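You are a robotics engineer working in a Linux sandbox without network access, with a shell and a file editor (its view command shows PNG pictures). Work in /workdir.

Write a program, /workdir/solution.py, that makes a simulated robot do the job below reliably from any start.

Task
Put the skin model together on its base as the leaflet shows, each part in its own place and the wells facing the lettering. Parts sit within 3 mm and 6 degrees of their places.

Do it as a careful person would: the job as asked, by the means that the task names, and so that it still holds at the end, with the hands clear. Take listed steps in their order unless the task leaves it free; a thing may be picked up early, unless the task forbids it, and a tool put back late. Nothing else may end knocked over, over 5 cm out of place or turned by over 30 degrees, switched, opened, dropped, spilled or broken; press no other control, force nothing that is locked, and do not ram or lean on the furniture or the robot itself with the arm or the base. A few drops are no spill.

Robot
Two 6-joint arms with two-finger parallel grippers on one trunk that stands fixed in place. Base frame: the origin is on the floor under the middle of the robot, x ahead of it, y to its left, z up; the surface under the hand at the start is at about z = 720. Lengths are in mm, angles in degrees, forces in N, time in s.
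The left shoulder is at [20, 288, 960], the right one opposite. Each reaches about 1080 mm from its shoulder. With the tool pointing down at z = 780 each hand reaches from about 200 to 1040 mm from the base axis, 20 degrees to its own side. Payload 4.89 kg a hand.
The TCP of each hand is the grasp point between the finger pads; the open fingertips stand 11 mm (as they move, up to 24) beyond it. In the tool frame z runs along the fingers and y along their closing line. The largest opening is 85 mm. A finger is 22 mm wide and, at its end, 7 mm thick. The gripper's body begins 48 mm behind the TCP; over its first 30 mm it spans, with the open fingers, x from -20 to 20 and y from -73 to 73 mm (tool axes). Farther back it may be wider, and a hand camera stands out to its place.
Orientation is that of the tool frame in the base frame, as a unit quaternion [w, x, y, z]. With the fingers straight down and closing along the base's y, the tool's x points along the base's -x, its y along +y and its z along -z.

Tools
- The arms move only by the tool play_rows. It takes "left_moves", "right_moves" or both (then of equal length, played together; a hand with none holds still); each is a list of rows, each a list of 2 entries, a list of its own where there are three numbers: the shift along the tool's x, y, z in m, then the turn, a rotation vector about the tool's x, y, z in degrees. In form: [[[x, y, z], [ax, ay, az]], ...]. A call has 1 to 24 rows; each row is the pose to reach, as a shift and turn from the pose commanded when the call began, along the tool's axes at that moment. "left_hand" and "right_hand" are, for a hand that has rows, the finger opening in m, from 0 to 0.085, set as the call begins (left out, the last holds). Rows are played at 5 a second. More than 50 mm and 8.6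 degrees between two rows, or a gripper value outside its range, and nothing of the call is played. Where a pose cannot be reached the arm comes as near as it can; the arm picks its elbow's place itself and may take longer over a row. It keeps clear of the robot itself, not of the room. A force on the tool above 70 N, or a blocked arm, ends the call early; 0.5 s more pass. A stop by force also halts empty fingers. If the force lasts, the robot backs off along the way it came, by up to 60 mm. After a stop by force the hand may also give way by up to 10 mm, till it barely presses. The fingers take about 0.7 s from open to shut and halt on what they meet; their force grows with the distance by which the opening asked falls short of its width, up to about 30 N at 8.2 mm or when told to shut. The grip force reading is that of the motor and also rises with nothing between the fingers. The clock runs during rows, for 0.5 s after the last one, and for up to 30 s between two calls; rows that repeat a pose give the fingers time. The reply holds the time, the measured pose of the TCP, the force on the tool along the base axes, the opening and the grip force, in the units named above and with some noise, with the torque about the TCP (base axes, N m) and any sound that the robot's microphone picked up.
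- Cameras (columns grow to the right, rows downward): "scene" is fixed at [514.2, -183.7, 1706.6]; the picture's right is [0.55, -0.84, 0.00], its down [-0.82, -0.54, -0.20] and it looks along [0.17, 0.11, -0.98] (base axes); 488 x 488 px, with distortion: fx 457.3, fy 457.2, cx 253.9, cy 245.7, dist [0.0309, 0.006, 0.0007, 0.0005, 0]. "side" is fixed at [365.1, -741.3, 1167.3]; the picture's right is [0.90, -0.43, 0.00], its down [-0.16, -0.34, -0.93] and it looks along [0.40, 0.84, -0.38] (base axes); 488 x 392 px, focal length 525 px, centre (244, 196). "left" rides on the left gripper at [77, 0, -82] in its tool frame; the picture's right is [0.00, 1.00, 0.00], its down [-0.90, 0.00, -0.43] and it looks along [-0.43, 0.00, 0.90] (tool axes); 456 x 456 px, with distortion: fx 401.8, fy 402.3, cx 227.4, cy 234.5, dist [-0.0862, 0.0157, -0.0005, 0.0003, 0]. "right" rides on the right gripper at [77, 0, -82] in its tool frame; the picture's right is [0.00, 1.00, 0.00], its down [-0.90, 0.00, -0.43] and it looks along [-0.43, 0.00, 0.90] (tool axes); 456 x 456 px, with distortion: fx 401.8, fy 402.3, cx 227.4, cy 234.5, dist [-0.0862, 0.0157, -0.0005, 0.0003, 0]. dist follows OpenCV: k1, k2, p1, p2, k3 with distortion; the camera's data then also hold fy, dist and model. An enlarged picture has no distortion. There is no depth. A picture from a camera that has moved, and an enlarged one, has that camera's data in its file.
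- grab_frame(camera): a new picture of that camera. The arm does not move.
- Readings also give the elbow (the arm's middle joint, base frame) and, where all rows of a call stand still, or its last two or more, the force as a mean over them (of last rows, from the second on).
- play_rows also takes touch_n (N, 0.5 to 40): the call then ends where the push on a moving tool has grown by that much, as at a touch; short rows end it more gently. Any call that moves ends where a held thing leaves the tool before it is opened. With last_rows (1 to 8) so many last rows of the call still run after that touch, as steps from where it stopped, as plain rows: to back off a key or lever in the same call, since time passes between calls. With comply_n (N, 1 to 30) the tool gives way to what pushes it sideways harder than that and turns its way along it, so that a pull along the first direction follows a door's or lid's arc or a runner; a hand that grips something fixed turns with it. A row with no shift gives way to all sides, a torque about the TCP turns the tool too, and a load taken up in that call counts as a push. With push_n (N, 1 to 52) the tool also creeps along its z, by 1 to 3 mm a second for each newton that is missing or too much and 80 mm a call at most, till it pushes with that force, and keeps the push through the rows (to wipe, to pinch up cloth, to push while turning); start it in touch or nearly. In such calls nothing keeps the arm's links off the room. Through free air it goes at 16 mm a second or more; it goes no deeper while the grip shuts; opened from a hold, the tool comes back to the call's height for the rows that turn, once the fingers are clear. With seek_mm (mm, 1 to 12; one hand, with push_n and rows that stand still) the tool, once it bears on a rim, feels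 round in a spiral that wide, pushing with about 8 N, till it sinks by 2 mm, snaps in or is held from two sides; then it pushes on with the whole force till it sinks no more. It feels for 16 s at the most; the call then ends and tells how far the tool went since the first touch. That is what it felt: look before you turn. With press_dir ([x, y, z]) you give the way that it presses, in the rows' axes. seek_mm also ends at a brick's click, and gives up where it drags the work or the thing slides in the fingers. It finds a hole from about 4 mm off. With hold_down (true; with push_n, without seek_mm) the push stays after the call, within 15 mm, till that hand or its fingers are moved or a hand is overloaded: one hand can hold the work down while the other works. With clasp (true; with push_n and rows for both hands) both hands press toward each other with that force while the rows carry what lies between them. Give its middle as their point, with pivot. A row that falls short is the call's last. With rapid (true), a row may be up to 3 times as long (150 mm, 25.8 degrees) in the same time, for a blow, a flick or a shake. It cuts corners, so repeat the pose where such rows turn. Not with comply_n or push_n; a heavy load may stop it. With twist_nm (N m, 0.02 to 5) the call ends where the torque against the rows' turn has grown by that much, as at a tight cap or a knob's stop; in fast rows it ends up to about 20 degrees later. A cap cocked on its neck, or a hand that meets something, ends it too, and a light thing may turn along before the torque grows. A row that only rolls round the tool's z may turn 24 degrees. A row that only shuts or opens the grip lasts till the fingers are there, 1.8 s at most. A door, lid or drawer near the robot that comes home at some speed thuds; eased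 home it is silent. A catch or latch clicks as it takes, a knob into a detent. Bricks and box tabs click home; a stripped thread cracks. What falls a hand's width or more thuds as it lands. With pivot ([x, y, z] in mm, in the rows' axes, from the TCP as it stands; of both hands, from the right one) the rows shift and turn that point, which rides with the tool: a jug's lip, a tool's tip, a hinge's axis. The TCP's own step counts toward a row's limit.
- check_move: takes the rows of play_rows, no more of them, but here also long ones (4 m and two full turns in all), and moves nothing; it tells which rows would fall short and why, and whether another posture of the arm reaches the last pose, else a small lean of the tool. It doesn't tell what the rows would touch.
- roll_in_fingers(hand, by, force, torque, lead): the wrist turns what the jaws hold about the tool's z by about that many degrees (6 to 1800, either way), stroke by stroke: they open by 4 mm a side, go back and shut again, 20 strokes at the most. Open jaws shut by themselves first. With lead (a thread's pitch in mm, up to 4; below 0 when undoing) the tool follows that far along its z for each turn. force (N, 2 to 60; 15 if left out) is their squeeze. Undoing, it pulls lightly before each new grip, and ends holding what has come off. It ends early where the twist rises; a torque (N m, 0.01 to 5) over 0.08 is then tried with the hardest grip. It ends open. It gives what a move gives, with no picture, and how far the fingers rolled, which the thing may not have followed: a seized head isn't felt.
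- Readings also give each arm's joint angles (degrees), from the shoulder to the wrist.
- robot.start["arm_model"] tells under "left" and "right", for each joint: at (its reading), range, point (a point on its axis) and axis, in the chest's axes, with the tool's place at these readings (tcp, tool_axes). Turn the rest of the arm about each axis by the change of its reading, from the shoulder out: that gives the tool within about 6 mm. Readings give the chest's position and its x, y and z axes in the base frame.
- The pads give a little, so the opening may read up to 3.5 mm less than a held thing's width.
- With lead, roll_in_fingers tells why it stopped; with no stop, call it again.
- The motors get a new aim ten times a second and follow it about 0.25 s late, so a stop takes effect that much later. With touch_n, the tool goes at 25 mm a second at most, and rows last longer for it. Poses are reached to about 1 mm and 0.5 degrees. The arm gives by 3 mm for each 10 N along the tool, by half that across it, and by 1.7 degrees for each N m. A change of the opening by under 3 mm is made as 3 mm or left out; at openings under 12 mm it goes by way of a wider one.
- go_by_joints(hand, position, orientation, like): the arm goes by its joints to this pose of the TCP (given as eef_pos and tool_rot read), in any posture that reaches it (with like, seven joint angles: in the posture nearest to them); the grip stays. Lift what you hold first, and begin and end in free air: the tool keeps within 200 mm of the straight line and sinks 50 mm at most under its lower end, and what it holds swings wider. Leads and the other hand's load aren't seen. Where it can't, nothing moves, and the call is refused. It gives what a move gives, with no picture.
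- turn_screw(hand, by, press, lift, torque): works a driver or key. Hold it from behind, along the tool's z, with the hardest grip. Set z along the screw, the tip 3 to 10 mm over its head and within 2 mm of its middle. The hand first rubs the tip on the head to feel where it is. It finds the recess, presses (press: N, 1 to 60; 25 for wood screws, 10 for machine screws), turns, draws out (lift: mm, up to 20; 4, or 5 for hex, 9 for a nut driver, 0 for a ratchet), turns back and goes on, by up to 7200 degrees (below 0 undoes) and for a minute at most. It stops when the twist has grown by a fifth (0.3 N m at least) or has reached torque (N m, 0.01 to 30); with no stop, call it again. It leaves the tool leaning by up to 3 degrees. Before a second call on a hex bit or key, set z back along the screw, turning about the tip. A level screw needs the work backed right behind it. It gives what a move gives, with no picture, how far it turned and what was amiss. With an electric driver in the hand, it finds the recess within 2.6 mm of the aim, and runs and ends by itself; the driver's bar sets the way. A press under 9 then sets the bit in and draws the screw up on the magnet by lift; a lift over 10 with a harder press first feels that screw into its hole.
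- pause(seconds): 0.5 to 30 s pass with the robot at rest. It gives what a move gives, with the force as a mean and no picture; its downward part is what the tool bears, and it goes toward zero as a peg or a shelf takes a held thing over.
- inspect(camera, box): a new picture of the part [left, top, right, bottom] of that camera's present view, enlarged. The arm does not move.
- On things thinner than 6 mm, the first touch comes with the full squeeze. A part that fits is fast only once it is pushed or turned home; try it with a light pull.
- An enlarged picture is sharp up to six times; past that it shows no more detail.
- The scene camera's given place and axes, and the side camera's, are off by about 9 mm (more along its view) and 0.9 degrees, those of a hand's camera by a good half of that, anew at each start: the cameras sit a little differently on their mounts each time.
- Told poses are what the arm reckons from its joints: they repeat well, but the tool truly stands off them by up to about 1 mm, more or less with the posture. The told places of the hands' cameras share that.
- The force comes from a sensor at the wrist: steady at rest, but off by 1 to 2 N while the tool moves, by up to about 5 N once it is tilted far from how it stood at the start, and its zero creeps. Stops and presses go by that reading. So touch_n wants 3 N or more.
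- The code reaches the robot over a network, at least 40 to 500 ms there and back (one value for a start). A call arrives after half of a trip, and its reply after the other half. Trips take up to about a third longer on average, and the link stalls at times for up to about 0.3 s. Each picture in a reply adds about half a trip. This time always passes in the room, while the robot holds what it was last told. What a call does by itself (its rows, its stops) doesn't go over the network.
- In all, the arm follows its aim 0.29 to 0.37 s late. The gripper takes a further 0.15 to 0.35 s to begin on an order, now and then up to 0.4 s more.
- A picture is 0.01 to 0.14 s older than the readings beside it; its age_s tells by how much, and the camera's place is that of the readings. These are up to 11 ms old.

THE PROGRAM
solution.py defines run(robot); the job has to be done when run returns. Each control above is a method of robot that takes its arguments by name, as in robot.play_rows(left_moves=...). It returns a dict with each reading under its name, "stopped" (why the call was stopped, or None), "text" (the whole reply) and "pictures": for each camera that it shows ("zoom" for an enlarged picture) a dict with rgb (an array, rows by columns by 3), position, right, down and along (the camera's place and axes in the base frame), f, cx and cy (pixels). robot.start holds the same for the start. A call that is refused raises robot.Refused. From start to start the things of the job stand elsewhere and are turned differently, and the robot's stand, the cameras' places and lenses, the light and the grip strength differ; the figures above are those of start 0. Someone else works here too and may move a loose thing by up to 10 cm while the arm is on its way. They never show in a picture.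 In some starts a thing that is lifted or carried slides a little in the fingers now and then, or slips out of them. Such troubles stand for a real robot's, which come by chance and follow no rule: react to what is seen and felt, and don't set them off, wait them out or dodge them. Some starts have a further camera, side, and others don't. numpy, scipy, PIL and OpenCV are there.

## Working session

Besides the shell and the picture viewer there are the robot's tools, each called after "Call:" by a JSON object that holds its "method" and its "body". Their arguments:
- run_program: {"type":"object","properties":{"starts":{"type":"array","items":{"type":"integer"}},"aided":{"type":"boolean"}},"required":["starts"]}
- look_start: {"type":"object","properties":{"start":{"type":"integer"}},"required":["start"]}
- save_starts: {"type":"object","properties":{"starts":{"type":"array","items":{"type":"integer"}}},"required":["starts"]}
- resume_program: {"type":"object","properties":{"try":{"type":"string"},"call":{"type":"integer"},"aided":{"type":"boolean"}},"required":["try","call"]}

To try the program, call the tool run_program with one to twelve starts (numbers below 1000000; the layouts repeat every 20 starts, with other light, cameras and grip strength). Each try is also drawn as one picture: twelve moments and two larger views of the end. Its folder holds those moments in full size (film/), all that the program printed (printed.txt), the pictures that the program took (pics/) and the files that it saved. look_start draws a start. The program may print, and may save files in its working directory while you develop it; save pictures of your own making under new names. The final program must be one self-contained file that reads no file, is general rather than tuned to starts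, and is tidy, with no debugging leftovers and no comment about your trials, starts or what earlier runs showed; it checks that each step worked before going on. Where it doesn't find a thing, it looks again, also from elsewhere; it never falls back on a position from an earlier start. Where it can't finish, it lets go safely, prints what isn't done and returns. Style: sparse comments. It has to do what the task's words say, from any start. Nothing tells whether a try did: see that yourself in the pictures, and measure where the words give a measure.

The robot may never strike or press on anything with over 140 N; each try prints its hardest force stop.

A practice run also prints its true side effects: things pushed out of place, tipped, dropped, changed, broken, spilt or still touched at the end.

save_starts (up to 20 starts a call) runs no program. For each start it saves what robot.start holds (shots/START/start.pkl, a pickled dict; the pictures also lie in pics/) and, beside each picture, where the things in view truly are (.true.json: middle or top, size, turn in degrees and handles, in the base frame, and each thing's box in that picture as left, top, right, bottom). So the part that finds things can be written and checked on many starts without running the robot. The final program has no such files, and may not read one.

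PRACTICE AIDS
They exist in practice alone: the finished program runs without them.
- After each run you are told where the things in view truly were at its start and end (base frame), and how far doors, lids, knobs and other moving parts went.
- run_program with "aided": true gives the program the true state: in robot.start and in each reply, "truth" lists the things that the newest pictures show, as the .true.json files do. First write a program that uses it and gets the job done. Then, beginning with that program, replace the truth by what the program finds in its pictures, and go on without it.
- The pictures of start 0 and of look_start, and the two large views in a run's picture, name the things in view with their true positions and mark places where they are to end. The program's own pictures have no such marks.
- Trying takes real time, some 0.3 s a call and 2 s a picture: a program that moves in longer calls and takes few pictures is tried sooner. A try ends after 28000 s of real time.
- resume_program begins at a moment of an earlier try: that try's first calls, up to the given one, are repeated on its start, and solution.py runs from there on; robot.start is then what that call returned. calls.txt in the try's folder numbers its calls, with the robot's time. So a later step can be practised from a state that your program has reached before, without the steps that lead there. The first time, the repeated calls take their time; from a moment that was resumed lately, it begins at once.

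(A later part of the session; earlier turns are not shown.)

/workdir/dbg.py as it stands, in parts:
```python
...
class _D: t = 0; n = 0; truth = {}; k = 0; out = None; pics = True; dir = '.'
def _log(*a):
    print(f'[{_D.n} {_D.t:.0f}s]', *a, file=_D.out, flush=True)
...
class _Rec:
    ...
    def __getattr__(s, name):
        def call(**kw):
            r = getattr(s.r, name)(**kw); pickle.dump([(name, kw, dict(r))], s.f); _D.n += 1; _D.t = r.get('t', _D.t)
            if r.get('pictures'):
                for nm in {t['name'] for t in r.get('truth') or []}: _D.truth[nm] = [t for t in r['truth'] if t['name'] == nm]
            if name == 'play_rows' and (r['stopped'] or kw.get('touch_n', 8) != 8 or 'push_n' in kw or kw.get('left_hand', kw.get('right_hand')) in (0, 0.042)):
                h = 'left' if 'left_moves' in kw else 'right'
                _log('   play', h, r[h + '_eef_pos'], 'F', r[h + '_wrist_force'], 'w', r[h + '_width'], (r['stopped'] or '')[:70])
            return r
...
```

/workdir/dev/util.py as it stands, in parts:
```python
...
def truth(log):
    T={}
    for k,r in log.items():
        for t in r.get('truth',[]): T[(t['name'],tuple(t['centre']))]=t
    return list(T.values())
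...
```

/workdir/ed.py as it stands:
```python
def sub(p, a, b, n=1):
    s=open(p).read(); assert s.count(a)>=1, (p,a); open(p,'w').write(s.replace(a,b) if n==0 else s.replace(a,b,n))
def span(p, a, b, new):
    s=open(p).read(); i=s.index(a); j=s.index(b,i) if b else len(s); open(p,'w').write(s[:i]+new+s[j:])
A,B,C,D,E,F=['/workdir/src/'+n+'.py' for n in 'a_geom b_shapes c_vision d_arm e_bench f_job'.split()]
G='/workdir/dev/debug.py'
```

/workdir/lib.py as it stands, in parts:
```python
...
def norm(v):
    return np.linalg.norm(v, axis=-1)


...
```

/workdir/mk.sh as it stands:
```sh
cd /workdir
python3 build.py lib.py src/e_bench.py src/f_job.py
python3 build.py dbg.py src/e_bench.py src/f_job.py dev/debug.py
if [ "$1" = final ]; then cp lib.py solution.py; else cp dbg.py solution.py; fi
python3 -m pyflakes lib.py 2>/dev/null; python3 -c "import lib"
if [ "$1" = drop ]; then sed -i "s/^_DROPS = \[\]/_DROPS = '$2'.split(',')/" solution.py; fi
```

Call:
{"method": "run_program", "body": {"starts": [7004,7125,7246,7370,7491,7612,7735,7858,7974,8087,8217,8342]}}

```text
start 7004: the program ran to its end; ended at 1511 s after 617 calls; force stops 1, the hardest at 70 N; side effects: none; picture: runs/036_start7004/film.png
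truly, at the start (base frame, mm): fat layer middle [870.0, 170.0, 741.0], turned -90.0 degrees; dermis layer middle [870.0, -90.0, 746.0], turned -90.0 degrees; epidermis layer middle [801.0, 40.0, 734.0], turned -90.0 degrees; model artery middle [750.0, 240.0, 742.0], turned -90.0 degrees; model vein middle [750.0, -160.0, 742.0], turned -90.0 degrees; hair follicle middle [660.0, 265.0, 762.0], turned -90.0 degrees; sweat gland middle [692.0, -243.0, 743.0], turned 42.0 degrees; nerve ending middle [583.0, 248.0, 740.0], turned 86.0 degrees; hair follicle middle [660.0, -185.0, 762.0], turned -90.0 degrees; yellow toner plug middle [642.0, -284.0, 726.0], turned 90.0 degrees; purple toner plug middle [642.0, -327.0, 726.0], turned 90.0 degrees; red toner plug middle [642.0, -369.0, 726.0], turned 90.0 degrees; yellow toner plug middle [702.0, -306.0, 726.0], turned 90.0 degrees; purple toner plug middle [702.0, -348.0, 726.0], turned 90.0 degrees; orange toner plug middle [642.0, -412.0, 726.0], turned 90.0 degrees; red toner plug middle [702.0, -390.0, 726.0], turned 90.0 degrees
truly, at the end (base frame, mm): fat layer middle [705.0, 40.0, 763.0], turned -90.0 degrees; dermis layer middle [705.0, 40.0, 794.0], turned -90.0 degrees; epidermis layer middle [705.0, 40.0, 818.0], turned -90.0 degrees; model artery middle [705.0, 56.0, 776.0], turned -90.0 degrees; model vein middle [705.0, 24.0, 776.0], turned -90.0 degrees; hair follicle middle [683.0, 83.0, 822.0], turned -165.0 degrees; sweat gland middle [682.0, 55.0, 811.0], turned 118.0 degrees; nerve ending middle [683.0, 26.0, 808.0], turned 41.0 degrees; hair follicle middle [683.0, -1.0, 822.0], turned -15.0 degrees; green toner plug middle [642.0, -497.0, 726.0], turned 90.0 degrees; blue toner plug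 middle [642.0, -454.0, 726.0], turned 90.0 degrees; orange toner plug middle [642.0, -412.0, 726.0], turned 90.0 degrees; red toner plug middle [642.0, -369.0, 726.0], turned 90.0 degrees; purple toner plug middle [642.0, -327.0, 726.0], turned 90.0 degrees; purple face towel middle [700.0, 476.0, 743.0], its own corners [[628.0, 554.0, 728.0], [622.0, 397.0, 739.0], [764.0, 405.0, 753.0], [716.0, 532.0, 763.0]], 29% lying open; white towel dish middle [700.0, 475.0, 740.0], turned -90.0 degrees
Setback: the fat layer slipped out of the fingers.
Setback: the artery slipped out of the fingers.
Setback: the fingers did not close on the artery.
Setback: the fingers did not close on the artery.
Setback: the fingers did not close on the artery.
Setback: the right hair is not where it was seen.
The skin model is put together.

start 7125: the program ran to its end; ended at 779 s after 396 calls; force stops 0; side effects: none; picture: runs/036_start7125/film.png
truly, at the start (base frame, mm): fat layer middle [870.0, 170.0, 741.0], turned -90.0 degrees; dermis layer middle [895.0, -99.0, 746.0], turned -84.0 degrees; epidermis layer middle [801.0, 40.0, 734.0], turned -90.0 degrees; model artery middle [750.0, 240.0, 742.0], turned -90.0 degrees; model vein middle [750.0, -160.0, 742.0], turned -90.0 degrees; hair follicle middle [660.0, 265.0, 762.0], turned -90.0 degrees; sweat gland middle [694.0, -126.0, 751.0], turned 119.0 degrees; nerve ending middle [620.0, 190.0, 748.0], turned -56.0 degrees; hair follicle middle [660.0, -185.0, 762.0], turned -90.0 degrees; orange toner plug middle [702.0, -433.0, 726.0], turned 90.0 degrees; red toner plug middle [702.0, -390.0, 726.0], turned 90.0 degrees; orange toner plug middle [642.0, -412.0, 726.0], turned 90.0 degrees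; red toner plug middle [642.0, -369.0, 726.0], turned 90.0 degrees; blue toner plug middle [642.0, -454.0, 726.0], turned 90.0 degrees; blue toner plug middle [702.0, -476.0, 726.0], turned 90.0 degrees; purple toner plug middle [702.0, -348.0, 726.0], turned 90.0 degrees
truly, at the end (base frame, mm): fat layer middle [703.0, 40.0, 763.0], turned -90.0 degrees; dermis layer middle [702.0, 40.0, 794.0], turned -90.0 degrees; epidermis layer middle [702.0, 40.0, 818.0], turned -90.0 degrees; model artery middle [703.0, 56.0, 776.0], turned -90.0 degrees; model vein middle [702.0, 24.0, 776.0], turned -90.0 degrees; hair follicle middle [679.0, 82.0, 822.0], turned 180.0 degrees; sweat gland middle [679.0, 54.0, 811.0], turned 178.0 degrees; nerve ending middle [680.0, 26.0, 808.0], turned -100.0 degrees; hair follicle middle [680.0, -2.0, 822.0], turned 3.0 degrees; green toner plug middle [642.0, -497.0, 726.0], turned 90.0 degrees; blue toner plug middle [642.0, -454.0, 726.0], turned 90.0 degrees; orange toner plug middle [642.0, -412.0, 726.0], turned 90.0 degrees; red toner plug middle [642.0, -369.0, 726.0], turned 90.0 degrees; purple toner plug middle [642.0, -327.0, 726.0], turned 90.0 degrees; purple face towel middle [700.0, 476.0, 743.0], its own corners [[628.0, 554.0, 728.0], [622.0, 397.0, 739.0], [764.0, 405.0, 753.0], [716.0, 532.0, 763.0]], 29% lying open; white towel dish middle [700.0, 475.0, 740.0], turned -90.0 degrees
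Setback: the fat layer slipped out of the fingers.
The skin model is put together.

start 7246: the program ran to its end; ended at 640 s after 320 calls; force stops 0; side effects: none; picture: runs/036_start7246/film.png
truly, at the start (base frame, mm): fat layer middle [887.0, 190.0, 741.0], turned 89.0 degrees; dermis layer middle [887.0, -22.0, 746.0], turned -94.0 degrees; epidermis layer middle [801.0, 40.0, 734.0], turned -90.0 degrees; model artery middle [750.0, 240.0, 742.0], turned -90.0 degrees; model vein middle [750.0, -160.0, 742.0], turned -90.0 degrees; hair follicle middle [660.0, 265.0, 762.0], turned -90.0 degrees; sweat gland middle [660.0, -135.0, 751.0], turned -90.0 degrees; nerve ending middle [583.0, 285.0, 740.0], turned -47.0 degrees; hair follicle middle [660.0, -185.0, 762.0], turned -90.0 degrees; yellow toner plug middle [702.0, -306.0, 726.0], turned 90.0 degrees; purple toner plug middle [702.0, -348.0, 726.0], turned 90.0 degrees; yellow toner plug middle [642.0, -284.0, 726.0], turned 90.0 degrees; purple toner plug middle [642.0, -327.0, 726.0], turned 90.0 degrees; red toner plug middle [642.0, -369.0, 726.0], turned 90.0 degrees; red toner plug middle [702.0, -390.0, 726.0], turned 90.0 degrees; orange toner plug middle [642.0, -412.0, 726.0], turned 90.0 degrees
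truly, at the end (base frame, mm): fat layer middle [705.0, 40.0, 763.0], turned -90.0 degrees; dermis layer middle [705.0, 40.0, 794.0], turned -90.0 degrees; epidermis layer middle [705.0, 40.0, 818.0], turned -90.0 degrees; model artery middle [705.0, 56.0, 776.0], turned -90.0 degrees; model vein middle [705.0, 24.0, 776.0], turned -90.0 degrees; hair follicle middle [683.0, 82.0, 822.0], turned -165.0 degrees; sweat gland middle [682.0, 54.0, 811.0], turned -45.0 degrees; nerve ending middle [683.0, 26.0, 808.0], turned -108.0 degrees; hair follicle middle [683.0, -2.0, 822.0], turned -30.0 degrees; green toner plug middle [642.0, -497.0, 726.0], turned 90.0 degrees; blue toner plug middle [642.0, -454.0, 726.0], turned 90.0 degrees; orange toner plug middle [642.0, -412.0, 726.0], turned 90.0 degrees; red toner plug middle [642.0, -369.0, 726.0], turned 90.0 degrees; purple toner plug middle [642.0, -327.0, 726.0], turned 90.0 degrees; purple face towel middle [700.0, 476.0, 743.0], its own corners [[628.0, 554.0, 728.0], [622.0, 397.0, 739.0], [764.0, 405.0, 753.0], [716.0, 532.0, 763.0]], 29% lying open; white towel dish middle [700.0, 475.0, 740.0], turned -90.0 degrees
The skin model is put together.

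start 7370: the program ran to its end; ended at 674 s after 319 calls; force stops 0; side effects: none; picture: runs/036_start7370/film.png
truly, at the start (base frame, mm): fat layer middle [870.0, 170.0, 741.0], turned -90.0 degrees; dermis layer middle [870.0, -90.0, 746.0], turned -90.0 degrees; epidermis layer middle [801.0, 40.0, 734.0], turned -90.0 degrees; model artery middle [750.0, 240.0, 742.0], turned -90.0 degrees; model vein middle [750.0, -160.0, 742.0], turned -90.0 degrees; hair follicle middle [660.0, 265.0, 762.0], turned -90.0 degrees; sweat gland middle [676.0, -241.0, 743.0], turned 137.0 degrees; nerve ending middle [567.0, 314.0, 740.0], turned -53.0 degrees; hair follicle middle [660.0, -185.0, 762.0], turned -90.0 degrees; red toner plug middle [642.0, -369.0, 726.0], turned 90.0 degrees; orange toner plug middle [642.0, -412.0, 726.0], turned 90.0 degrees; purple toner plug middle [642.0, -327.0, 726.0], turned 90.0 degrees; blue toner plug middle [642.0, -454.0, 726.0], turned 90.0 degrees; yellow toner plug middle [642.0, -284.0, 726.0], turned 90.0 degrees; red toner plug middle [702.0, -390.0, 726.0], turned 90.0 degrees; purple toner plug middle [702.0, -348.0, 726.0], turned 90.0 degrees
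truly, at the end (base frame, mm): fat layer middle [705.0, 40.0, 763.0], turned -90.0 degrees; dermis layer middle [705.0, 40.0, 794.0], turned -90.0 degrees; epidermis layer middle [705.0, 40.0, 818.0], turned -90.0 degrees; model artery middle [705.0, 55.0, 776.0], turned -90.0 degrees; model vein middle [705.0, 24.0, 776.0], turned -90.0 degrees; hair follicle middle [683.0, -2.0, 822.0], turned -165.0 degrees; sweat gland middle [683.0, 54.0, 811.0], turned 167.0 degrees; nerve ending middle [683.0, 26.0, 808.0], turned -111.0 degrees; hair follicle middle [683.0, 82.0, 822.0], turned -30.0 degrees; green toner plug middle [642.0, -497.0, 726.0], turned 90.0 degrees; blue toner plug middle [642.0, -454.0, 726.0], turned 90.0 degrees; orange toner plug middle [642.0, -412.0, 726.0], turned 90.0 degrees; red toner plug middle [642.0, -369.0, 726.0], turned 90.0 degrees; purple toner plug middle [642.0, -327.0, 726.0], turned 90.0 degrees; purple face towel middle [700.0, 476.0, 743.0], its own corners [[628.0, 554.0, 728.0], [622.0, 397.0, 739.0], [764.0, 405.0, 753.0], [716.0, 532.0, 763.0]], 29% lying open; white towel dish middle [700.0, 475.0, 740.0], turned -90.0 degrees
The skin model is put together.

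start 7491: the program ran to its end; ended at 632 s after 321 calls; force stops 0; side effects: none; picture: runs/036_start7491/film.png
truly, at the start (base frame, mm): fat layer middle [859.0, 229.0, 741.0], turned -80.0 degrees; dermis layer middle [870.0, -90.0, 746.0], turned -90.0 degrees; epidermis layer middle [801.0, 40.0, 734.0], turned -90.0 degrees; model artery middle [750.0, 240.0, 742.0], turned -90.0 degrees; model vein middle [750.0, -160.0, 742.0], turned -90.0 degrees; hair follicle middle [660.0, 265.0, 762.0], turned -90.0 degrees; sweat gland middle [699.0, -109.0, 751.0], turned -70.0 degrees; nerve ending middle [583.0, 343.0, 740.0], turned 85.0 degrees; hair follicle middle [660.0, -185.0, 762.0], turned -90.0 degrees; yellow toner plug middle [642.0, -284.0, 726.0], turned 90.0 degrees; yellow toner plug middle [702.0, -306.0, 726.0], turned 90.0 degrees; purple toner plug middle [642.0, -327.0, 726.0], turned 90.0 degrees; purple toner plug middle [702.0, -348.0, 726.0], turned 90.0 degrees; red toner plug middle [642.0, -369.0, 726.0], turned 90.0 degrees; red toner plug middle [702.0, -390.0, 726.0], turned 90.0 degrees; orange toner plug middle [642.0, -412.0, 726.0], turned 90.0 degrees
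truly, at the end (base frame, mm): fat layer middle [706.0, 40.0, 763.0], turned -90.0 degrees; dermis layer middle [705.0, 40.0, 794.0], turned -90.0 degrees; epidermis layer middle [705.0, 40.0, 818.0], turned -90.0 degrees; model artery middle [705.0, 55.0, 776.0], turned -90.0 degrees; model vein middle [705.0, 24.0, 776.0], turned -90.0 degrees; hair follicle middle [682.0, 82.0, 822.0], turned -150.0 degrees; sweat gland middle [682.0, 54.0, 811.0], turned -10.0 degrees; nerve ending middle [683.0, 25.0, 808.0], turned 40.0 degrees; hair follicle middle [682.0, -2.0, 822.0], turned -15.0 degrees; green toner plug middle [642.0, -497.0, 726.0], turned 90.0 degrees; blue toner plug middle [642.0, -454.0, 726.0], turned 90.0 degrees; orange toner plug middle [642.0, -412.0, 726.0], turned 90.0 degrees; red toner plug middle [642.0, -369.0, 726.0], turned 90.0 degrees; purple toner plug middle [642.0, -327.0, 726.0], turned 90.0 degrees; purple face towel middle [700.0, 476.0, 743.0], its own corners [[628.0, 554.0, 728.0], [622.0, 397.0, 739.0], [764.0, 405.0, 753.0], [716.0, 532.0, 763.0]], 29% lying open; white towel dish middle [700.0, 475.0, 740.0], turned -90.0 degrees
The skin model is put together.

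start 7612: the program ran to its end; ended at 748 s after 325 calls; force stops 0; side effects: none; picture: runs/036_start7612/film.png
truly, at the start (base frame, mm): fat layer middle [870.0, 120.0, 741.0], turned -90.0 degrees; dermis layer middle [870.0, -140.0, 746.0], turned -90.0 degrees; epidermis layer middle [801.0, -10.0, 734.0], turned -90.0 degrees; model artery middle [750.0, 190.0, 742.0], turned -90.0 degrees; model vein middle [750.0, -210.0, 742.0], turned -90.0 degrees; hair follicle middle [660.0, 215.0, 762.0], turned -90.0 degrees; sweat gland middle [660.0, -185.0, 751.0], turned -90.0 degrees; nerve ending middle [588.0, 295.0, 740.0], turned -47.0 degrees; hair follicle middle [660.0, -235.0, 762.0], turned -90.0 degrees; yellow toner plug middle [642.0, -334.0, 726.0], turned 90.0 degrees; purple toner plug middle [642.0, -377.0, 726.0], turned 90.0 degrees; red toner plug middle [642.0, -419.0, 726.0], turned 90.0 degrees; yellow toner plug middle [702.0, -356.0, 726.0], turned 90.0 degrees; orange toner plug middle [642.0, -462.0, 726.0], turned 90.0 degrees; purple toner plug middle [702.0, -398.0, 726.0], turned 90.0 degrees; red toner plug middle [702.0, -440.0, 726.0], turned 90.0 degrees
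truly, at the end (base frame, mm): fat layer middle [705.0, -10.0, 763.0], turned -90.0 degrees; dermis layer middle [705.0, -10.0, 794.0], turned -90.0 degrees; epidermis layer middle [705.0, -10.0, 818.0], turned -90.0 degrees; model artery middle [706.0, 6.0, 776.0], turned -90.0 degrees; model vein middle [705.0, -26.0, 776.0], turned -90.0 degrees; hair follicle middle [683.0, -52.0, 822.0], turned -150.0 degrees; sweat gland middle [682.0, 4.0, 811.0], turned -45.0 degrees; nerve ending middle [682.0, -24.0, 808.0], turned -77.0 degrees; hair follicle middle [682.0, 32.0, 822.0], turned -14.0 degrees; orange toner plug middle [642.0, -462.0, 726.0], turned 90.0 degrees; blue toner plug middle [642.0, -504.0, 726.0], turned 90.0 degrees; red toner plug middle [642.0, -419.0, 726.0], turned 90.0 degrees; green toner plug middle [642.0, -547.0, 726.0], turned 90.0 degrees; purple toner plug middle [642.0, -377.0, 726.0], turned 90.0 degrees; yellow toner plug middle [642.0, -334.0, 726.0], turned 90.0 degrees; purple face towel middle [700.0, 426.0, 743.0], its own corners [[628.0, 504.0, 728.0], [622.0, 347.0, 739.0], [764.0, 355.0, 753.0], [716.0, 482.0, 763.0]], 29% lying open
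The skin model is put together.

start 7735: the program ran to its end; ended at 681 s after 322 calls; force stops 0; side effects: none; picture: runs/036_start7735/film.png
truly, at the start (base frame, mm): fat layer middle [848.0, 234.0, 741.0], turned -79.0 degrees; dermis layer middle [884.0, -130.0, 746.0], turned -95.0 degrees; epidermis layer middle [801.0, 40.0, 734.0], turned -90.0 degrees; model artery middle [750.0, 240.0, 742.0], turned -90.0 degrees; model vein middle [750.0, -160.0, 742.0], turned -90.0 degrees; hair follicle middle [660.0, 265.0, 762.0], turned -90.0 degrees; sweat gland middle [668.0, -91.0, 751.0], turned -11.0 degrees; nerve ending middle [669.0, 185.0, 748.0], turned -117.0 degrees; hair follicle middle [660.0, -185.0, 762.0], turned -90.0 degrees; red toner plug middle [702.0, -390.0, 726.0], turned 90.0 degrees; purple toner plug middle [702.0, -348.0, 726.0], turned 90.0 degrees; red toner plug middle [642.0, -369.0, 726.0], turned 90.0 degrees; orange toner plug middle [702.0, -433.0, 726.0], turned 90.0 degrees; orange toner plug middle [642.0, -412.0, 726.0], turned 90.0 degrees; purple toner plug middle [642.0, -327.0, 726.0], turned 90.0 degrees; yellow toner plug middle [702.0, -306.0, 726.0], turned 90.0 degrees
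truly, at the end (base frame, mm): fat layer middle [705.0, 40.0, 763.0], turned -90.0 degrees; dermis layer middle [706.0, 40.0, 794.0], turned -90.0 degrees; epidermis layer middle [705.0, 40.0, 818.0], turned -90.0 degrees; model artery middle [705.0, 56.0, 776.0], turned -90.0 degrees; model vein middle [706.0, 24.0, 776.0], turned -90.0 degrees; hair follicle middle [683.0, -2.0, 822.0], turned -150.0 degrees; sweat gland middle [683.0, 54.0, 811.0], turned 48.0 degrees; nerve ending middle [682.0, 26.0, 808.0], turned 168.0 degrees; hair follicle middle [683.0, 82.0, 822.0], turned -15.0 degrees; green toner plug middle [642.0, -497.0, 726.0], turned 90.0 degrees; blue toner plug middle [642.0, -454.0, 726.0], turned 90.0 degrees; orange toner plug middle [642.0, -412.0, 726.0], turned 90.0 degrees; red toner plug middle [642.0, -369.0, 726.0], turned 90.0 degrees; purple toner plug middle [642.0, -327.0, 726.0], turned 90.0 degrees; purple face towel middle [700.0, 476.0, 743.0], its own corners [[628.0, 554.0, 728.0], [622.0, 397.0, 739.0], [764.0, 405.0, 753.0], [716.0, 532.0, 763.0]], 29% lying open; white towel dish middle [700.0, 475.0, 740.0], turned -90.0 degrees
The skin model is put together.

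start 7858: the program ran to its end; ended at 685 s after 356 calls; force stops 0; side effects: none; picture: runs/036_start7858/film.png
truly, at the start (base frame, mm): fat layer middle [893.0, 206.0, 741.0], turned -90.0 degrees; dermis layer middle [870.0, -90.0, 746.0], turned -90.0 degrees; epidermis layer middle [801.0, 40.0, 734.0], turned -90.0 degrees; model artery middle [750.0, 240.0, 742.0], turned -90.0 degrees; model vein middle [750.0, -160.0, 742.0], turned -90.0 degrees; hair follicle middle [660.0, 265.0, 762.0], turned -90.0 degrees; sweat gland middle [660.0, -238.0, 743.0], turned -114.0 degrees; nerve ending middle [699.0, 332.0, 740.0], turned 29.0 degrees; hair follicle middle [660.0, -185.0, 762.0], turned -90.0 degrees; purple toner plug middle [702.0, -348.0, 726.0], turned 90.0 degrees; yellow toner plug middle [702.0, -306.0, 726.0], turned 90.0 degrees; purple toner plug middle [642.0, -327.0, 726.0], turned 90.0 degrees; red toner plug middle [702.0, -390.0, 726.0], turned 90.0 degrees; red toner plug middle [642.0, -369.0, 726.0], turned 90.0 degrees; yellow toner plug middle [642.0, -284.0, 726.0], turned 90.0 degrees; orange toner plug middle [642.0, -412.0, 726.0], turned 90.0 degrees
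truly, at the end (base frame, mm): fat layer middle [705.0, 40.0, 763.0], turned -90.0 degrees; dermis layer middle [705.0, 40.0, 794.0], turned -90.0 degrees; epidermis layer middle [705.0, 40.0, 818.0], turned -90.0 degrees; model artery middle [706.0, 56.0, 776.0], turned -90.0 degrees; model vein middle [706.0, 24.0, 776.0], turned -90.0 degrees; hair follicle middle [683.0, -2.0, 822.0], turned -165.0 degrees; sweat gland middle [683.0, 55.0, 811.0], turned -72.0 degrees; nerve ending middle [683.0, 26.0, 808.0], turned -16.0 degrees; hair follicle middle [683.0, 83.0, 822.0], turned -165.0 degrees; green toner plug middle [642.0, -497.0, 726.0], turned 90.0 degrees; blue toner plug middle [642.0, -454.0, 726.0], turned 90.0 degrees; orange toner plug middle [642.0, -412.0, 726.0], turned 90.0 degrees; red toner plug middle [642.0, -369.0, 726.0], turned 90.0 degrees; purple toner plug middle [642.0, -327.0, 726.0], turned 90.0 degrees; purple face towel middle [700.0, 476.0, 743.0], its own corners [[628.0, 554.0, 728.0], [622.0, 397.0, 739.0], [764.0, 405.0, 753.0], [716.0, 532.0, 763.0]], 29% lying open; white towel dish middle [700.0, 475.0, 740.0], turned -90.0 degrees
Setback: the left hair slipped out of the fingers.
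The skin model is put together.

start 7974: the program ran to its end; ended at 682 s after 309 calls; force stops 0; side effects: none; picture: runs/036_start7974/film.png
truly, at the start (base frame, mm): fat layer middle [817.0, 288.0, 741.0], turned 1.0 degrees; dermis layer middle [870.0, 10.0, 746.0], turned -90.0 degrees; epidermis layer middle [851.0, 197.0, 734.0], turned -178.0 degrees; model artery middle [750.0, 340.0, 742.0], turned -90.0 degrees; model vein middle [750.0, -60.0, 742.0], turned -90.0 degrees; hair follicle middle [660.0, 365.0, 762.0], turned -90.0 degrees; sweat gland middle [683.0, 14.0, 751.0], turned 63.0 degrees; nerve ending middle [671.0, 444.0, 740.0], turned 142.0 degrees; hair follicle middle [660.0, -85.0, 762.0], turned -90.0 degrees; yellow toner plug middle [642.0, -184.0, 726.0], turned 90.0 degrees; purple toner plug middle [642.0, -227.0, 726.0], turned 90.0 degrees; yellow toner plug middle [702.0, -206.0, 726.0], turned 90.0 degrees; purple toner plug middle [702.0, -248.0, 726.0], turned 90.0 degrees; red toner plug middle [642.0, -269.0, 726.0], turned 90.0 degrees; red toner plug middle [702.0, -290.0, 726.0], turned 90.0 degrees; orange toner plug middle [642.0, -312.0, 726.0], turned 90.0 degrees
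truly, at the end (base frame, mm): fat layer middle [705.0, 141.0, 763.0], turned -90.0 degrees; dermis layer middle [705.0, 141.0, 794.0], turned -90.0 degrees; epidermis layer middle [705.0, 140.0, 818.0], turned -90.0 degrees; model artery middle [705.0, 156.0, 776.0], turned -90.0 degrees; model vein middle [705.0, 124.0, 776.0], turned -90.0 degrees; hair follicle middle [682.0, 99.0, 822.0], turned -151.0 degrees; sweat gland middle [682.0, 155.0, 811.0], turned 49.0 degrees; nerve ending middle [682.0, 127.0, 808.0], turned 99.0 degrees; hair follicle middle [683.0, 183.0, 822.0], turned -30.0 degrees; green toner plug middle [642.0, -397.0, 726.0], turned 90.0 degrees; blue toner plug middle [642.0, -354.0, 726.0], turned 90.0 degrees; orange toner plug middle [642.0, -312.0, 726.0], turned 90.0 degrees; purple face towel middle [700.0, 576.0, 743.0], its own corners [[628.0, 654.0, 728.0], [622.0, 497.0, 739.0], [764.0, 505.0, 753.0], [716.0, 632.0, 763.0]], 29% lying open; green toner plug middle [702.0, -418.0, 726.0], turned 90.0 degrees; white towel dish middle [700.0, 575.0, 740.0], turned -90.0 degrees; red toner plug middle [642.0, -269.0, 726.0], turned 90.0 degrees
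The skin model is put together.

start 8087: the program ran to its end; ended at 600 s after 322 calls; force stops 0; side effects: none; picture: runs/036_start8087/film.png
truly, at the start (base frame, mm): fat layer middle [870.0, 170.0, 741.0], turned -90.0 degrees; dermis layer middle [900.0, -152.0, 746.0], turned -93.0 degrees; epidermis layer middle [801.0, 40.0, 734.0], turned -90.0 degrees; model artery middle [750.0, 240.0, 742.0], turned -90.0 degrees; model vein middle [750.0, -160.0, 742.0], turned -90.0 degrees; hair follicle middle [660.0, 265.0, 762.0], turned -90.0 degrees; sweat gland middle [696.0, -196.0, 751.0], turned -8.0 degrees; nerve ending middle [619.0, 176.0, 748.0], turned 124.0 degrees; hair follicle middle [660.0, -185.0, 762.0], turned -90.0 degrees; skin model base middle [705.0, 40.0, 776.0], turned -90.0 degrees; parts board middle [765.0, 40.0, 731.0], turned -90.0 degrees; yellow toner plug middle [642.0, -284.0, 726.0], turned 90.0 degrees; purple toner plug middle [642.0, -327.0, 726.0], turned 90.0 degrees; red toner plug middle [642.0, -369.0, 726.0], turned 90.0 degrees; orange toner plug middle [642.0, -412.0, 726.0], turned 90.0 degrees; yellow toner plug middle [702.0, -306.0, 726.0], turned 90.0 degrees
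truly, at the end (base frame, mm): fat layer middle [705.0, 39.0, 763.0], turned -90.0 degrees; dermis layer middle [705.0, 40.0, 794.0], turned -90.0 degrees; epidermis layer middle [705.0, 40.0, 818.0], turned -90.0 degrees; model artery middle [706.0, 56.0, 776.0], turned -90.0 degrees; model vein middle [706.0, 24.0, 776.0], turned -90.0 degrees; hair follicle middle [682.0, 82.0, 822.0], turned -165.0 degrees; sweat gland middle [683.0, 54.0, 811.0], turned 80.0 degrees; nerve ending middle [683.0, 26.0, 808.0], turned 49.0 degrees; hair follicle middle [682.0, -2.0, 822.0], turned -30.0 degrees; green toner plug middle [642.0, -497.0, 726.0], turned 90.0 degrees; blue toner plug middle [642.0, -454.0, 726.0], turned 90.0 degrees; orange toner plug middle [642.0, -412.0, 726.0], turned 90.0 degrees; red toner plug middle [642.0, -369.0, 726.0], turned 90.0 degrees; purple toner plug middle [642.0, -327.0, 726.0], turned 90.0 degrees; purple face towel middle [700.0, 476.0, 743.0], its own corners [[628.0, 554.0, 728.0], [622.0, 397.0, 739.0], [764.0, 405.0, 753.0], [716.0, 532.0, 763.0]], 29% lying open; white towel dish middle [700.0, 475.0, 740.0], turned -90.0 degrees
The skin model is put together.

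start 8217: the program ran to its end; ended at 657 s after 323 calls; force stops 0; side effects: none; picture: runs/036_start8217/film.png
truly, at the start (base frame, mm): fat layer middle [894.0, -8.0, 741.0], turned 94.0 degrees; dermis layer middle [870.0, -190.0, 746.0], turned -90.0 degrees; epidermis layer middle [801.0, -60.0, 734.0], turned -90.0 degrees; model artery middle [750.0, 140.0, 742.0], turned -90.0 degrees; model vein middle [750.0, -260.0, 742.0], turned -90.0 degrees; hair follicle middle [660.0, 165.0, 762.0], turned -90.0 degrees; sweat gland middle [690.0, -349.0, 743.0], turned -12.0 degrees; nerve ending middle [691.0, 169.0, 748.0], turned -174.0 degrees; hair follicle middle [660.0, -285.0, 762.0], turned -90.0 degrees; yellow toner plug middle [642.0, -384.0, 726.0], turned 90.0 degrees; purple toner plug middle [642.0, -427.0, 726.0], turned 90.0 degrees; red toner plug middle [642.0, -469.0, 726.0], turned 90.0 degrees; yellow toner plug middle [702.0, -406.0, 726.0], turned 90.0 degrees; purple toner plug middle [702.0, -448.0, 726.0], turned 90.0 degrees; orange toner plug middle [642.0, -512.0, 726.0], turned 90.0 degrees; red toner plug middle [702.0, -490.0, 726.0], turned 90.0 degrees
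truly, at the end (base frame, mm): fat layer middle [705.0, -60.0, 763.0], turned -90.0 degrees; dermis layer middle [705.0, -60.0, 794.0], turned -90.0 degrees; epidermis layer middle [705.0, -60.0, 818.0], turned -90.0 degrees; model artery middle [705.0, -44.0, 776.0], turned -90.0 degrees; model vein middle [706.0, -76.0, 776.0], turned -90.0 degrees; hair follicle middle [683.0, -18.0, 822.0], turned -150.0 degrees; sweat gland middle [682.0, -46.0, 811.0], turned 64.0 degrees; nerve ending middle [682.0, -74.0, 808.0], turned 97.0 degrees; hair follicle middle [683.0, -102.0, 822.0], turned -15.0 degrees; red toner plug middle [642.0, -469.0, 726.0], turned 90.0 degrees; orange toner plug middle [642.0, -512.0, 726.0], turned 90.0 degrees; purple toner plug middle [642.0, -427.0, 726.0], turned 90.0 degrees; blue toner plug middle [642.0, -554.0, 726.0], turned 90.0 degrees; yellow toner plug middle [642.0, -384.0, 726.0], turned 90.0 degrees; green toner plug middle [642.0, -597.0, 726.0], turned 90.0 degrees; red toner plug middle [702.0, -490.0, 726.0], turned 90.0 degrees
The skin model is put together.

start 8342: the program ran to its end; ended at 652 s after 322 calls; force stops 0; side effects: none; picture: runs/036_start8342/film.png
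truly, at the start (base frame, mm): fat layer middle [880.0, 210.0, 741.0], turned 83.0 degrees; dermis layer middle [870.0, -90.0, 746.0], turned -90.0 degrees; epidermis layer middle [849.0, 77.0, 734.0], turned 0.0 degrees; model artery middle [750.0, 240.0, 742.0], turned -90.0 degrees; model vein middle [750.0, -160.0, 742.0], turned -90.0 degrees; hair follicle middle [660.0, 265.0, 762.0], turned -90.0 degrees; sweat gland middle [655.0, -246.0, 743.0], turned 49.0 degrees; nerve ending middle [577.0, 160.0, 740.0], turned -25.0 degrees; hair follicle middle [660.0, -185.0, 762.0], turned -90.0 degrees; skin model base middle [705.0, 40.0, 776.0], turned -90.0 degrees; parts board middle [765.0, 40.0, 731.0], turned -90.0 degrees; yellow toner plug middle [642.0, -284.0, 726.0], turned 90.0 degrees; purple toner plug middle [642.0, -327.0, 726.0], turned 90.0 degrees; purple face towel middle [700.0, 476.0, 743.0], its own corners [[628.0, 554.0, 728.0], [622.0, 397.0, 739.0], [764.0, 405.0, 753.0], [716.0, 532.0, 763.0]], 29% lying open; white towel dish middle [700.0, 475.0, 740.0], turned -90.0 degrees; yellow toner plug middle [702.0, -306.0, 726.0], turned 90.0 degrees
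truly, at the end (base frame, mm): fat layer middle [705.0, 40.0, 763.0], turned -90.0 degrees; dermis layer middle [705.0, 40.0, 794.0], turned -90.0 degrees; epidermis layer middle [705.0, 40.0, 818.0], turned -90.0 degrees; model artery middle [705.0, 56.0, 776.0], turned -90.0 degrees; model vein middle [705.0, 24.0, 776.0], turned -90.0 degrees; hair follicle middle [682.0, 82.0, 822.0], turned -135.0 degrees; sweat gland middle [683.0, 54.0, 811.0], turned 109.0 degrees; nerve ending middle [682.0, 26.0, 808.0], turned -101.0 degrees; hair follicle middle [682.0, -2.0, 822.0], turned -13.0 degrees; green toner plug middle [642.0, -497.0, 726.0], turned 90.0 degrees; blue toner plug middle [642.0, -454.0, 726.0], turned 90.0 degrees; orange toner plug middle [642.0, -412.0, 726.0], turned 90.0 degrees; red toner plug middle [642.0, -369.0, 726.0], turned 90.0 degrees; purple toner plug middle [642.0, -327.0, 726.0], turned 90.0 degrees; purple face towel middle [700.0, 476.0, 743.0], its own corners [[628.0, 554.0, 728.0], [622.0, 397.0, 739.0], [764.0, 405.0, 753.0], [716.0, 532.0, 763.0]], 29% lying open; white towel dish middle [700.0, 475.0, 740.0], turned -90.0 degrees
Setback: the epidermis is no longer where it was.
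The skin model is put together.
```

```bash
cd /workdir && ls runs/036_start7004 runs/036_start7004/film; ls runs/036_start7004/pics | wc -l; head -5 runs/036_start7004/calls.txt | cut -c1-300; grep -n -i "70\b.*N\|force" runs/036_start7004/calls.txt | cut -c1-250 | head -40
```

```text
runs/036_start7004:
calls.txt
film
film.png
pics
printed.txt
solution.py

runs/036_start7004/film:
00_0s.png
01_40s.png
02_110s.png
03_176s.png
04_251s.png
05_365s.png
06_463s.png
07_643s.png
08_892s.png
09_1107s.png
10_1301s.png
11_1511s.png
414
1 3.8 s play_rows
2 6.8 s play_rows
3 7.2 s inspect
4 12.4 s play_rows
5 12.8 s inspect
36:36 70.4 s inspect
70:70 185.2 s inspect
170:170 428.2 s inspect
517:517 1270.5 s inspect
598:598 1470.3 s inspect
```

View /workdir/runs/036_start7004/film.png

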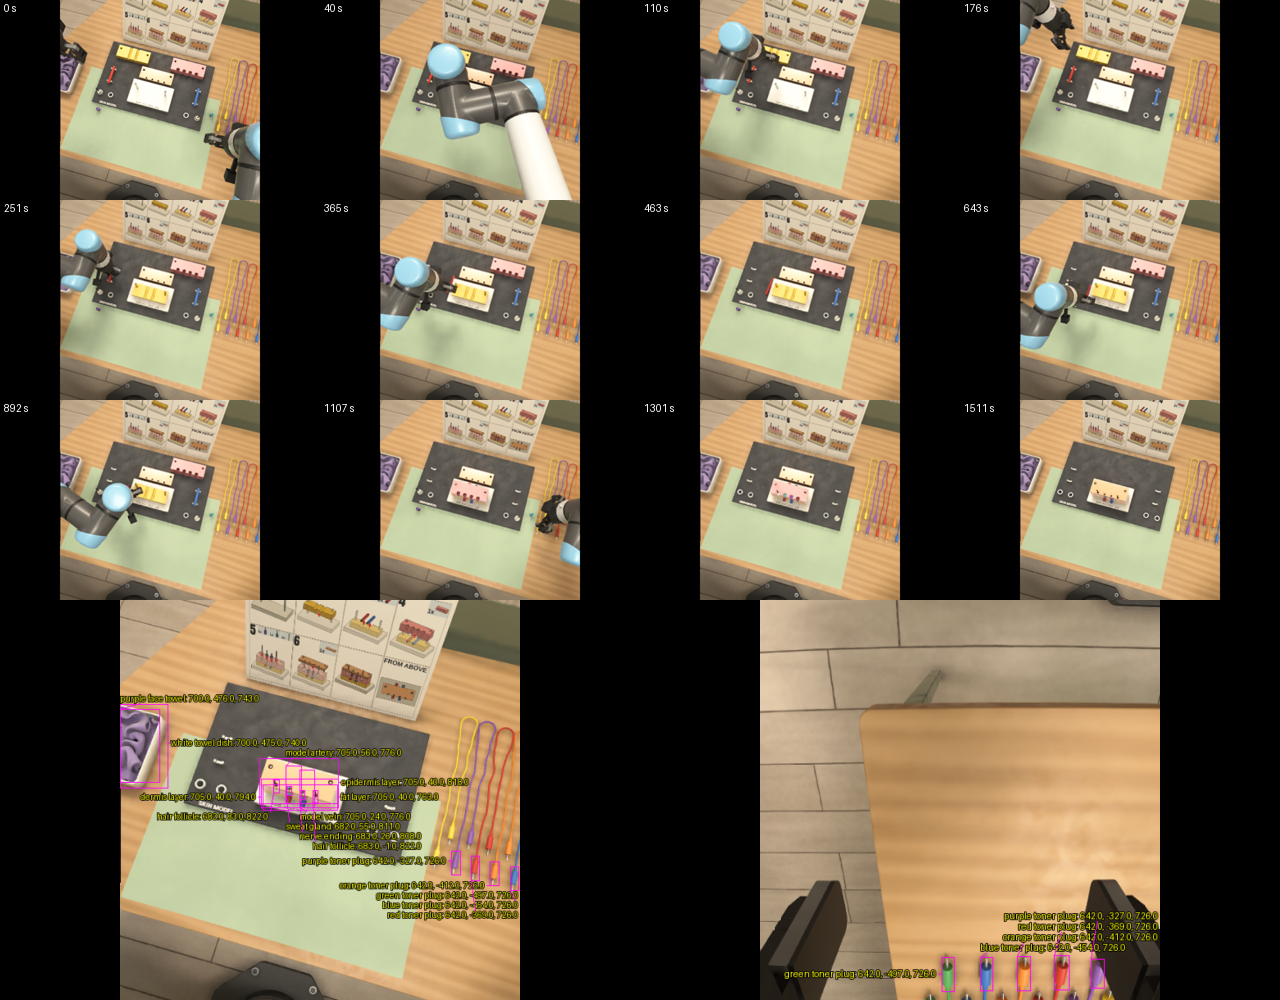

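```bash
cd /workdir && ls runs/036_start7004/pics | grep png | tr '\n' ' ' | sed 's/.png//g; s/_zoom//g' | cut -c1-3500; echo; awk '$2>280 && $2<930 {printf "%s:%d%s ", $1,$2,substr($4,1,1)}' runs/036_start7004/calls.txt
```

```text
000_left 000_right 000_scene 000_side 004 007 009 012 016 018 023 025 029 033 037 040 041 042 043 044 045 046 049 053 055 059 072 073 074 075 076 077 080 082 085 088 099 100 103 104 112 113 116 119 122 134 135 136 137 138 139 143 146 151 158 161 164 172 173 174 175 176 177 181 183 186 190 196 199 202 209 212 217 227 230 234 240 243 247 253 255 260 270 272 275 282 285 289 299 302 305 312 314 315 316 317 318 321 324 325 328 332 339 340 341 342 343 344 347 350 352 353 354 355 356 357 359 361 363 365 368 371 373 375 377 379 383 386 389 395 398 401 412 413 420 421 426 427 429 433 443 444 451 452 455 457 461 470 471 474 475 481 482 486 489 492 501 502 509 510 515 519 522 532 533 540 541 545 548 552 561 562 569 570 575 576 578 579 582 583 584 585 586 587 590 593 596 605 606 613 614 619 622 626 634 636 639 649 650 653 654 657 658 664 665 669 671 

115:280p 116:283p 117:283i 118:287p 119:288p 120:289i 121:302p 122:304p 123:307p 124:308i 125:310p 126:313p 127:315p 128:317p 129:321p 130:321i 131:325p 132:327p 133:327i 134:332p 135:335p 136:336i 137:338p 138:339p 139:341p 140:343p 141:345p 142:350p 143:350i 144:351i 145:352i 146:352i 147:353i 148:353i 149:364p 150:366p 151:366i 152:372p 153:372i 154:377p 155:379p 156:380i 157:390p 158:394p 159:394i 160:397p 161:400p 162:402p 163:404p 164:407p 165:407i 166:411p 167:412i 168:424p 169:427p 170:428i 171:431p 172:433p 173:435p 174:437p 175:441p 176:441i 177:445p 178:447p 179:447i 180:463p 181:467p 182:472p 183:473i 184:475p 185:478p 186:480p 187:482p 188:487p 189:488p 190:491p 191:494p 192:494i 193:498p 194:500p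 195:500i 196:511p 197:514p 198:515i 199:518p 200:520p 201:522p 202:524p 203:528p 204:528i 205:533p 206:534p 207:534i 208:544p 209:548p 210:548i 211:551p 212:553p 213:555p 214:557p 215:559p 216:560i 217:564p 218:564i 219:579p 220:584p 221:589p 222:589i 223:592p 224:594p 225:596p 226:598p 227:603p 228:604p 229:607p 230:610p 231:610i 232:614p 233:615i 234:626p 235:630p 236:630i 237:633p 238:635p 239:637p 240:639p 241:643p 242:643i 243:647p 244:649p 245:649i 246:658p 247:662p 248:667p 249:668i 250:671p 251:673p 252:675p 253:677p 254:682p 255:683p 256:687p 257:689p 258:689i 259:693p 260:695p 261:695i 262:701p 263:704p 264:705i 265:706p 266:708p 267:710p 268:712p 269:714p 270:718p 271:718i 272:719i 273:720i 274:720i 275:721i 276:721i 277:733p 278:735p 279:735i 280:741p 281:742p 282:742i 283:744i 284:749p 285:751p 286:752i 287:757p 288:760p 289:761i 290:764p 291:765p 292:767p 293:770p 294:772p 295:776p 296:776i 297:777i 298:778i 299:778i 300:779i 301:780i 302:795p 303:796p 304:797i 305:802p 306:803i 307:808p 308:809i 309:810i 310:810i 311:811i 312:811i 313:812i 314:823p 315:823i 316:828p 317:828i 318:833p 319:834i 320:838p 321:838i 322:845p 323:845i 324:850p 325:854p 326:854i 327:859p 328:859i 329:863p 330:863i 331:868p 332:869i 333:875p 334:875i 335:880p 336:884p 337:886p 338:887i 339:892p 340:892i 341:902p 342:905p 343:906i 344:908p 345:911p 346:914p 347:916p 348:919p 349:919i 350:923p 351:925p 352:925i 353:929p 
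```

View /workdir/runs/036_start7125/film.png

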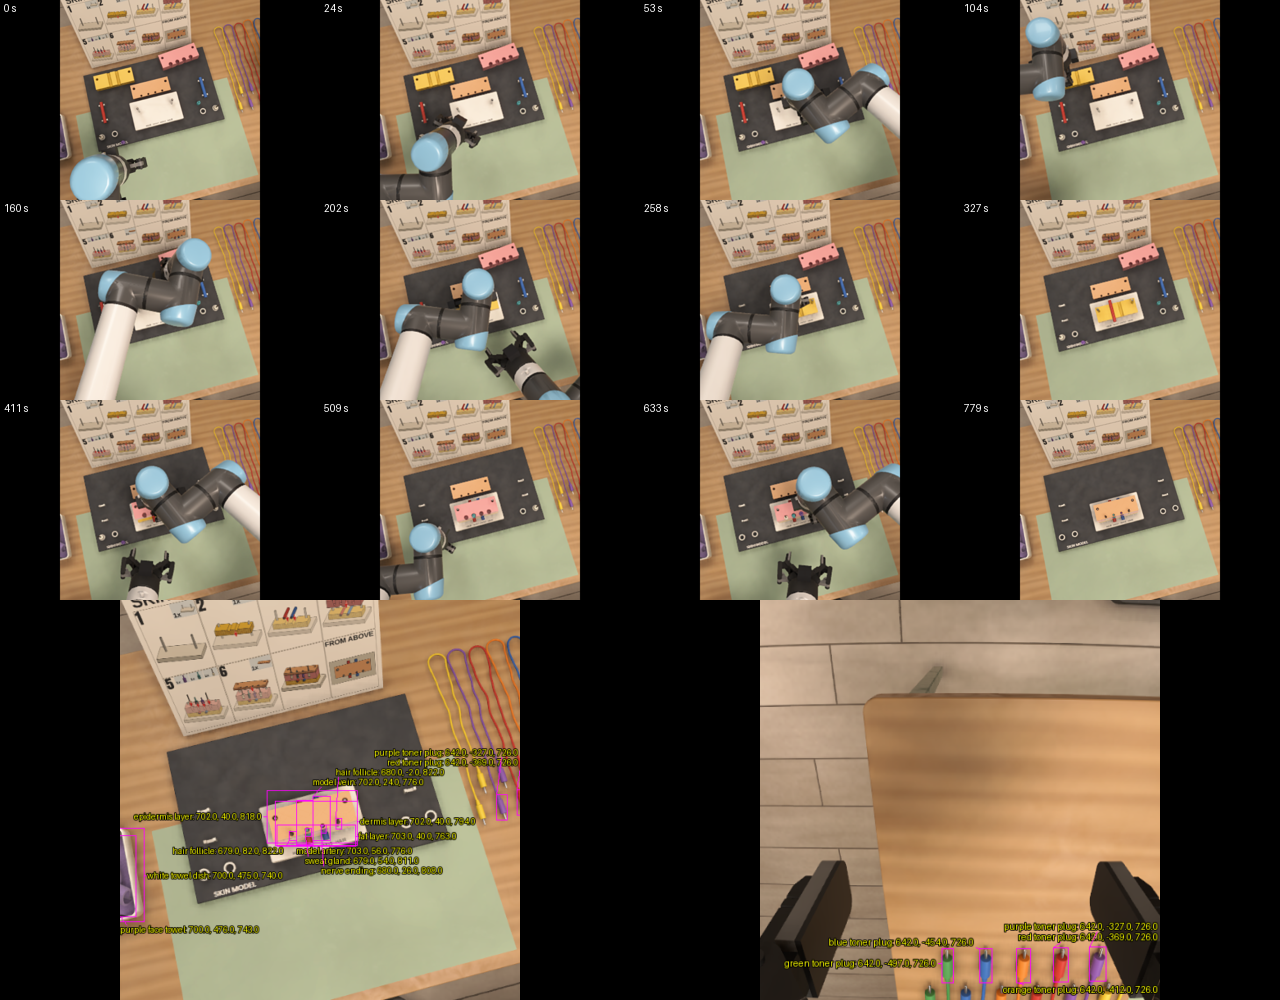

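```bash
cd /workdir && PYTHONPATH=. python3 - <<'E'
from ed import *
sub(G,'''                for nm in {t['name'] for t in r.get('truth') or []}: _D.truth[nm] = [t for t in r['truth'] if t['name'] == nm]
''','''                for t in r.get('truth') or []:
                    if t['name'] in ('skin model base', 'parts board') and (t['name'] not in _D.truth or norm(np.array(t['centre']) - _D.truth[t['name']][0]['centre']) > 0.4): _log('   TRUE', t['name'], t['centre'], t['yaw'])
                for nm in {t['name'] for t in r.get('truth') or []}: _D.truth[nm] = [t for t in r['truth'] if t['name'] == nm]
''')
E
sh mk.sh
```

```text
(no output)
```

Call:
{"method": "run_program", "body": {"starts": [7004,7125], "aided": true}}

```text
start 7004: the program ran to its end; ended at 726 s after 322 calls; force stops 0; side effects: none; picture: runs/037_start7004/film.png
truly, at the start (base frame, mm): fat layer middle [870.0, 170.0, 741.0], turned -90.0 degrees; dermis layer middle [870.0, -90.0, 746.0], turned -90.0 degrees; epidermis layer middle [801.0, 40.0, 734.0], turned -90.0 degrees; model artery middle [750.0, 240.0, 742.0], turned -90.0 degrees; model vein middle [750.0, -160.0, 742.0], turned -90.0 degrees; hair follicle middle [660.0, 265.0, 762.0], turned -90.0 degrees; sweat gland middle [692.0, -243.0, 743.0], turned 42.0 degrees; nerve ending middle [583.0, 248.0, 740.0], turned 86.0 degrees; hair follicle middle [660.0, -185.0, 762.0], turned -90.0 degrees; yellow toner plug middle [642.0, -284.0, 726.0], turned 90.0 degrees; purple toner plug middle [642.0, -327.0, 726.0], turned 90.0 degrees; red toner plug middle [642.0, -369.0, 726.0], turned 90.0 degrees; yellow toner plug middle [702.0, -306.0, 726.0], turned 90.0 degrees; purple toner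 plug middle [702.0, -348.0, 726.0], turned 90.0 degrees; orange toner plug middle [642.0, -412.0, 726.0], turned 90.0 degrees; red toner plug middle [702.0, -390.0, 726.0], turned 90.0 degrees
truly, at the end (base frame, mm): fat layer middle [705.0, 41.0, 763.0], turned -90.0 degrees; dermis layer middle [705.0, 41.0, 794.0], turned -90.0 degrees; epidermis layer middle [705.0, 40.0, 818.0], turned -90.0 degrees; model artery middle [705.0, 56.0, 776.0], turned -90.0 degrees; model vein middle [705.0, 25.0, 776.0], turned -90.0 degrees; hair follicle middle [683.0, 83.0, 822.0], turned -150.0 degrees; sweat gland middle [682.0, 55.0, 811.0], turned 102.0 degrees; nerve ending middle [682.0, 27.0, 808.0], turned 19.0 degrees; hair follicle middle [683.0, -1.0, 822.0], turned -15.0 degrees; green toner plug middle [642.0, -497.0, 726.0], turned 90.0 degrees; blue toner plug middle [642.0, -454.0, 726.0], turned 90.0 degrees; orange toner plug middle [642.0, -412.0, 726.0], turned 90.0 degrees; red toner plug middle [642.0, -369.0, 726.0], turned 90.0 degrees; purple toner plug middle [642.0, -327.0, 726.0], turned 90.0 degrees; purple face towel middle [700.0, 476.0, 743.0], its own corners [[628.0, 554.0, 728.0], [622.0, 397.0, 739.0], [764.0, 405.0, 753.0], [716.0, 532.0, 763.0]], 29% lying open; white towel dish middle [700.0, 475.0, 740.0], turned -90.0 degrees
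The skin model is put together.

start 7125: the program ran to its end; ended at 810 s after 399 calls; force stops 0; side effects: none; picture: runs/037_start7125/film.png
truly, at the start (base frame, mm): fat layer middle [870.0, 170.0, 741.0], turned -90.0 degrees; dermis layer middle [895.0, -99.0, 746.0], turned -84.0 degrees; epidermis layer middle [801.0, 40.0, 734.0], turned -90.0 degrees; model artery middle [750.0, 240.0, 742.0], turned -90.0 degrees; model vein middle [750.0, -160.0, 742.0], turned -90.0 degrees; hair follicle middle [660.0, 265.0, 762.0], turned -90.0 degrees; sweat gland middle [694.0, -126.0, 751.0], turned 119.0 degrees; nerve ending middle [620.0, 190.0, 748.0], turned -56.0 degrees; hair follicle middle [660.0, -185.0, 762.0], turned -90.0 degrees; orange toner plug middle [702.0, -433.0, 726.0], turned 90.0 degrees; red toner plug middle [702.0, -390.0, 726.0], turned 90.0 degrees; orange toner plug middle [642.0, -412.0, 726.0], turned 90.0 degrees; red toner plug middle [642.0, -369.0, 726.0], turned 90.0 degrees; blue toner plug middle [642.0, -454.0, 726.0], turned 90.0 degrees; blue toner plug middle [702.0, -476.0, 726.0], turned 90.0 degrees; purple toner plug middle [702.0, -348.0, 726.0], turned 90.0 degrees
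truly, at the end (base frame, mm): fat layer middle [705.0, 40.0, 763.0], turned -90.0 degrees; dermis layer middle [705.0, 40.0, 794.0], turned -90.0 degrees; epidermis layer middle [705.0, 40.0, 818.0], turned -90.0 degrees; model artery middle [705.0, 56.0, 776.0], turned -90.0 degrees; model vein middle [704.0, 24.0, 776.0], turned -90.0 degrees; hair follicle middle [682.0, -2.0, 822.0], turned -165.0 degrees; sweat gland middle [682.0, 54.0, 811.0], turned 179.0 degrees; nerve ending middle [682.0, 26.0, 808.0], turned -115.0 degrees; hair follicle middle [682.0, 82.0, 822.0], turned -15.0 degrees; green toner plug middle [642.0, -497.0, 726.0], turned 90.0 degrees; blue toner plug middle [642.0, -454.0, 726.0], turned 90.0 degrees; orange toner plug middle [642.0, -412.0, 726.0], turned 90.0 degrees; red toner plug middle [642.0, -369.0, 726.0], turned 90.0 degrees; purple toner plug middle [642.0, -327.0, 726.0], turned 90.0 degrees; purple face towel middle [700.0, 476.0, 743.0], its own corners [[628.0, 554.0, 728.0], [622.0, 397.0, 739.0], [764.0, 405.0, 753.0], [716.0, 532.0, 763.0]], 29% lying open; white towel dish middle [700.0, 475.0, 740.0], turned -90.0 degrees
The skin model is put together.
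```

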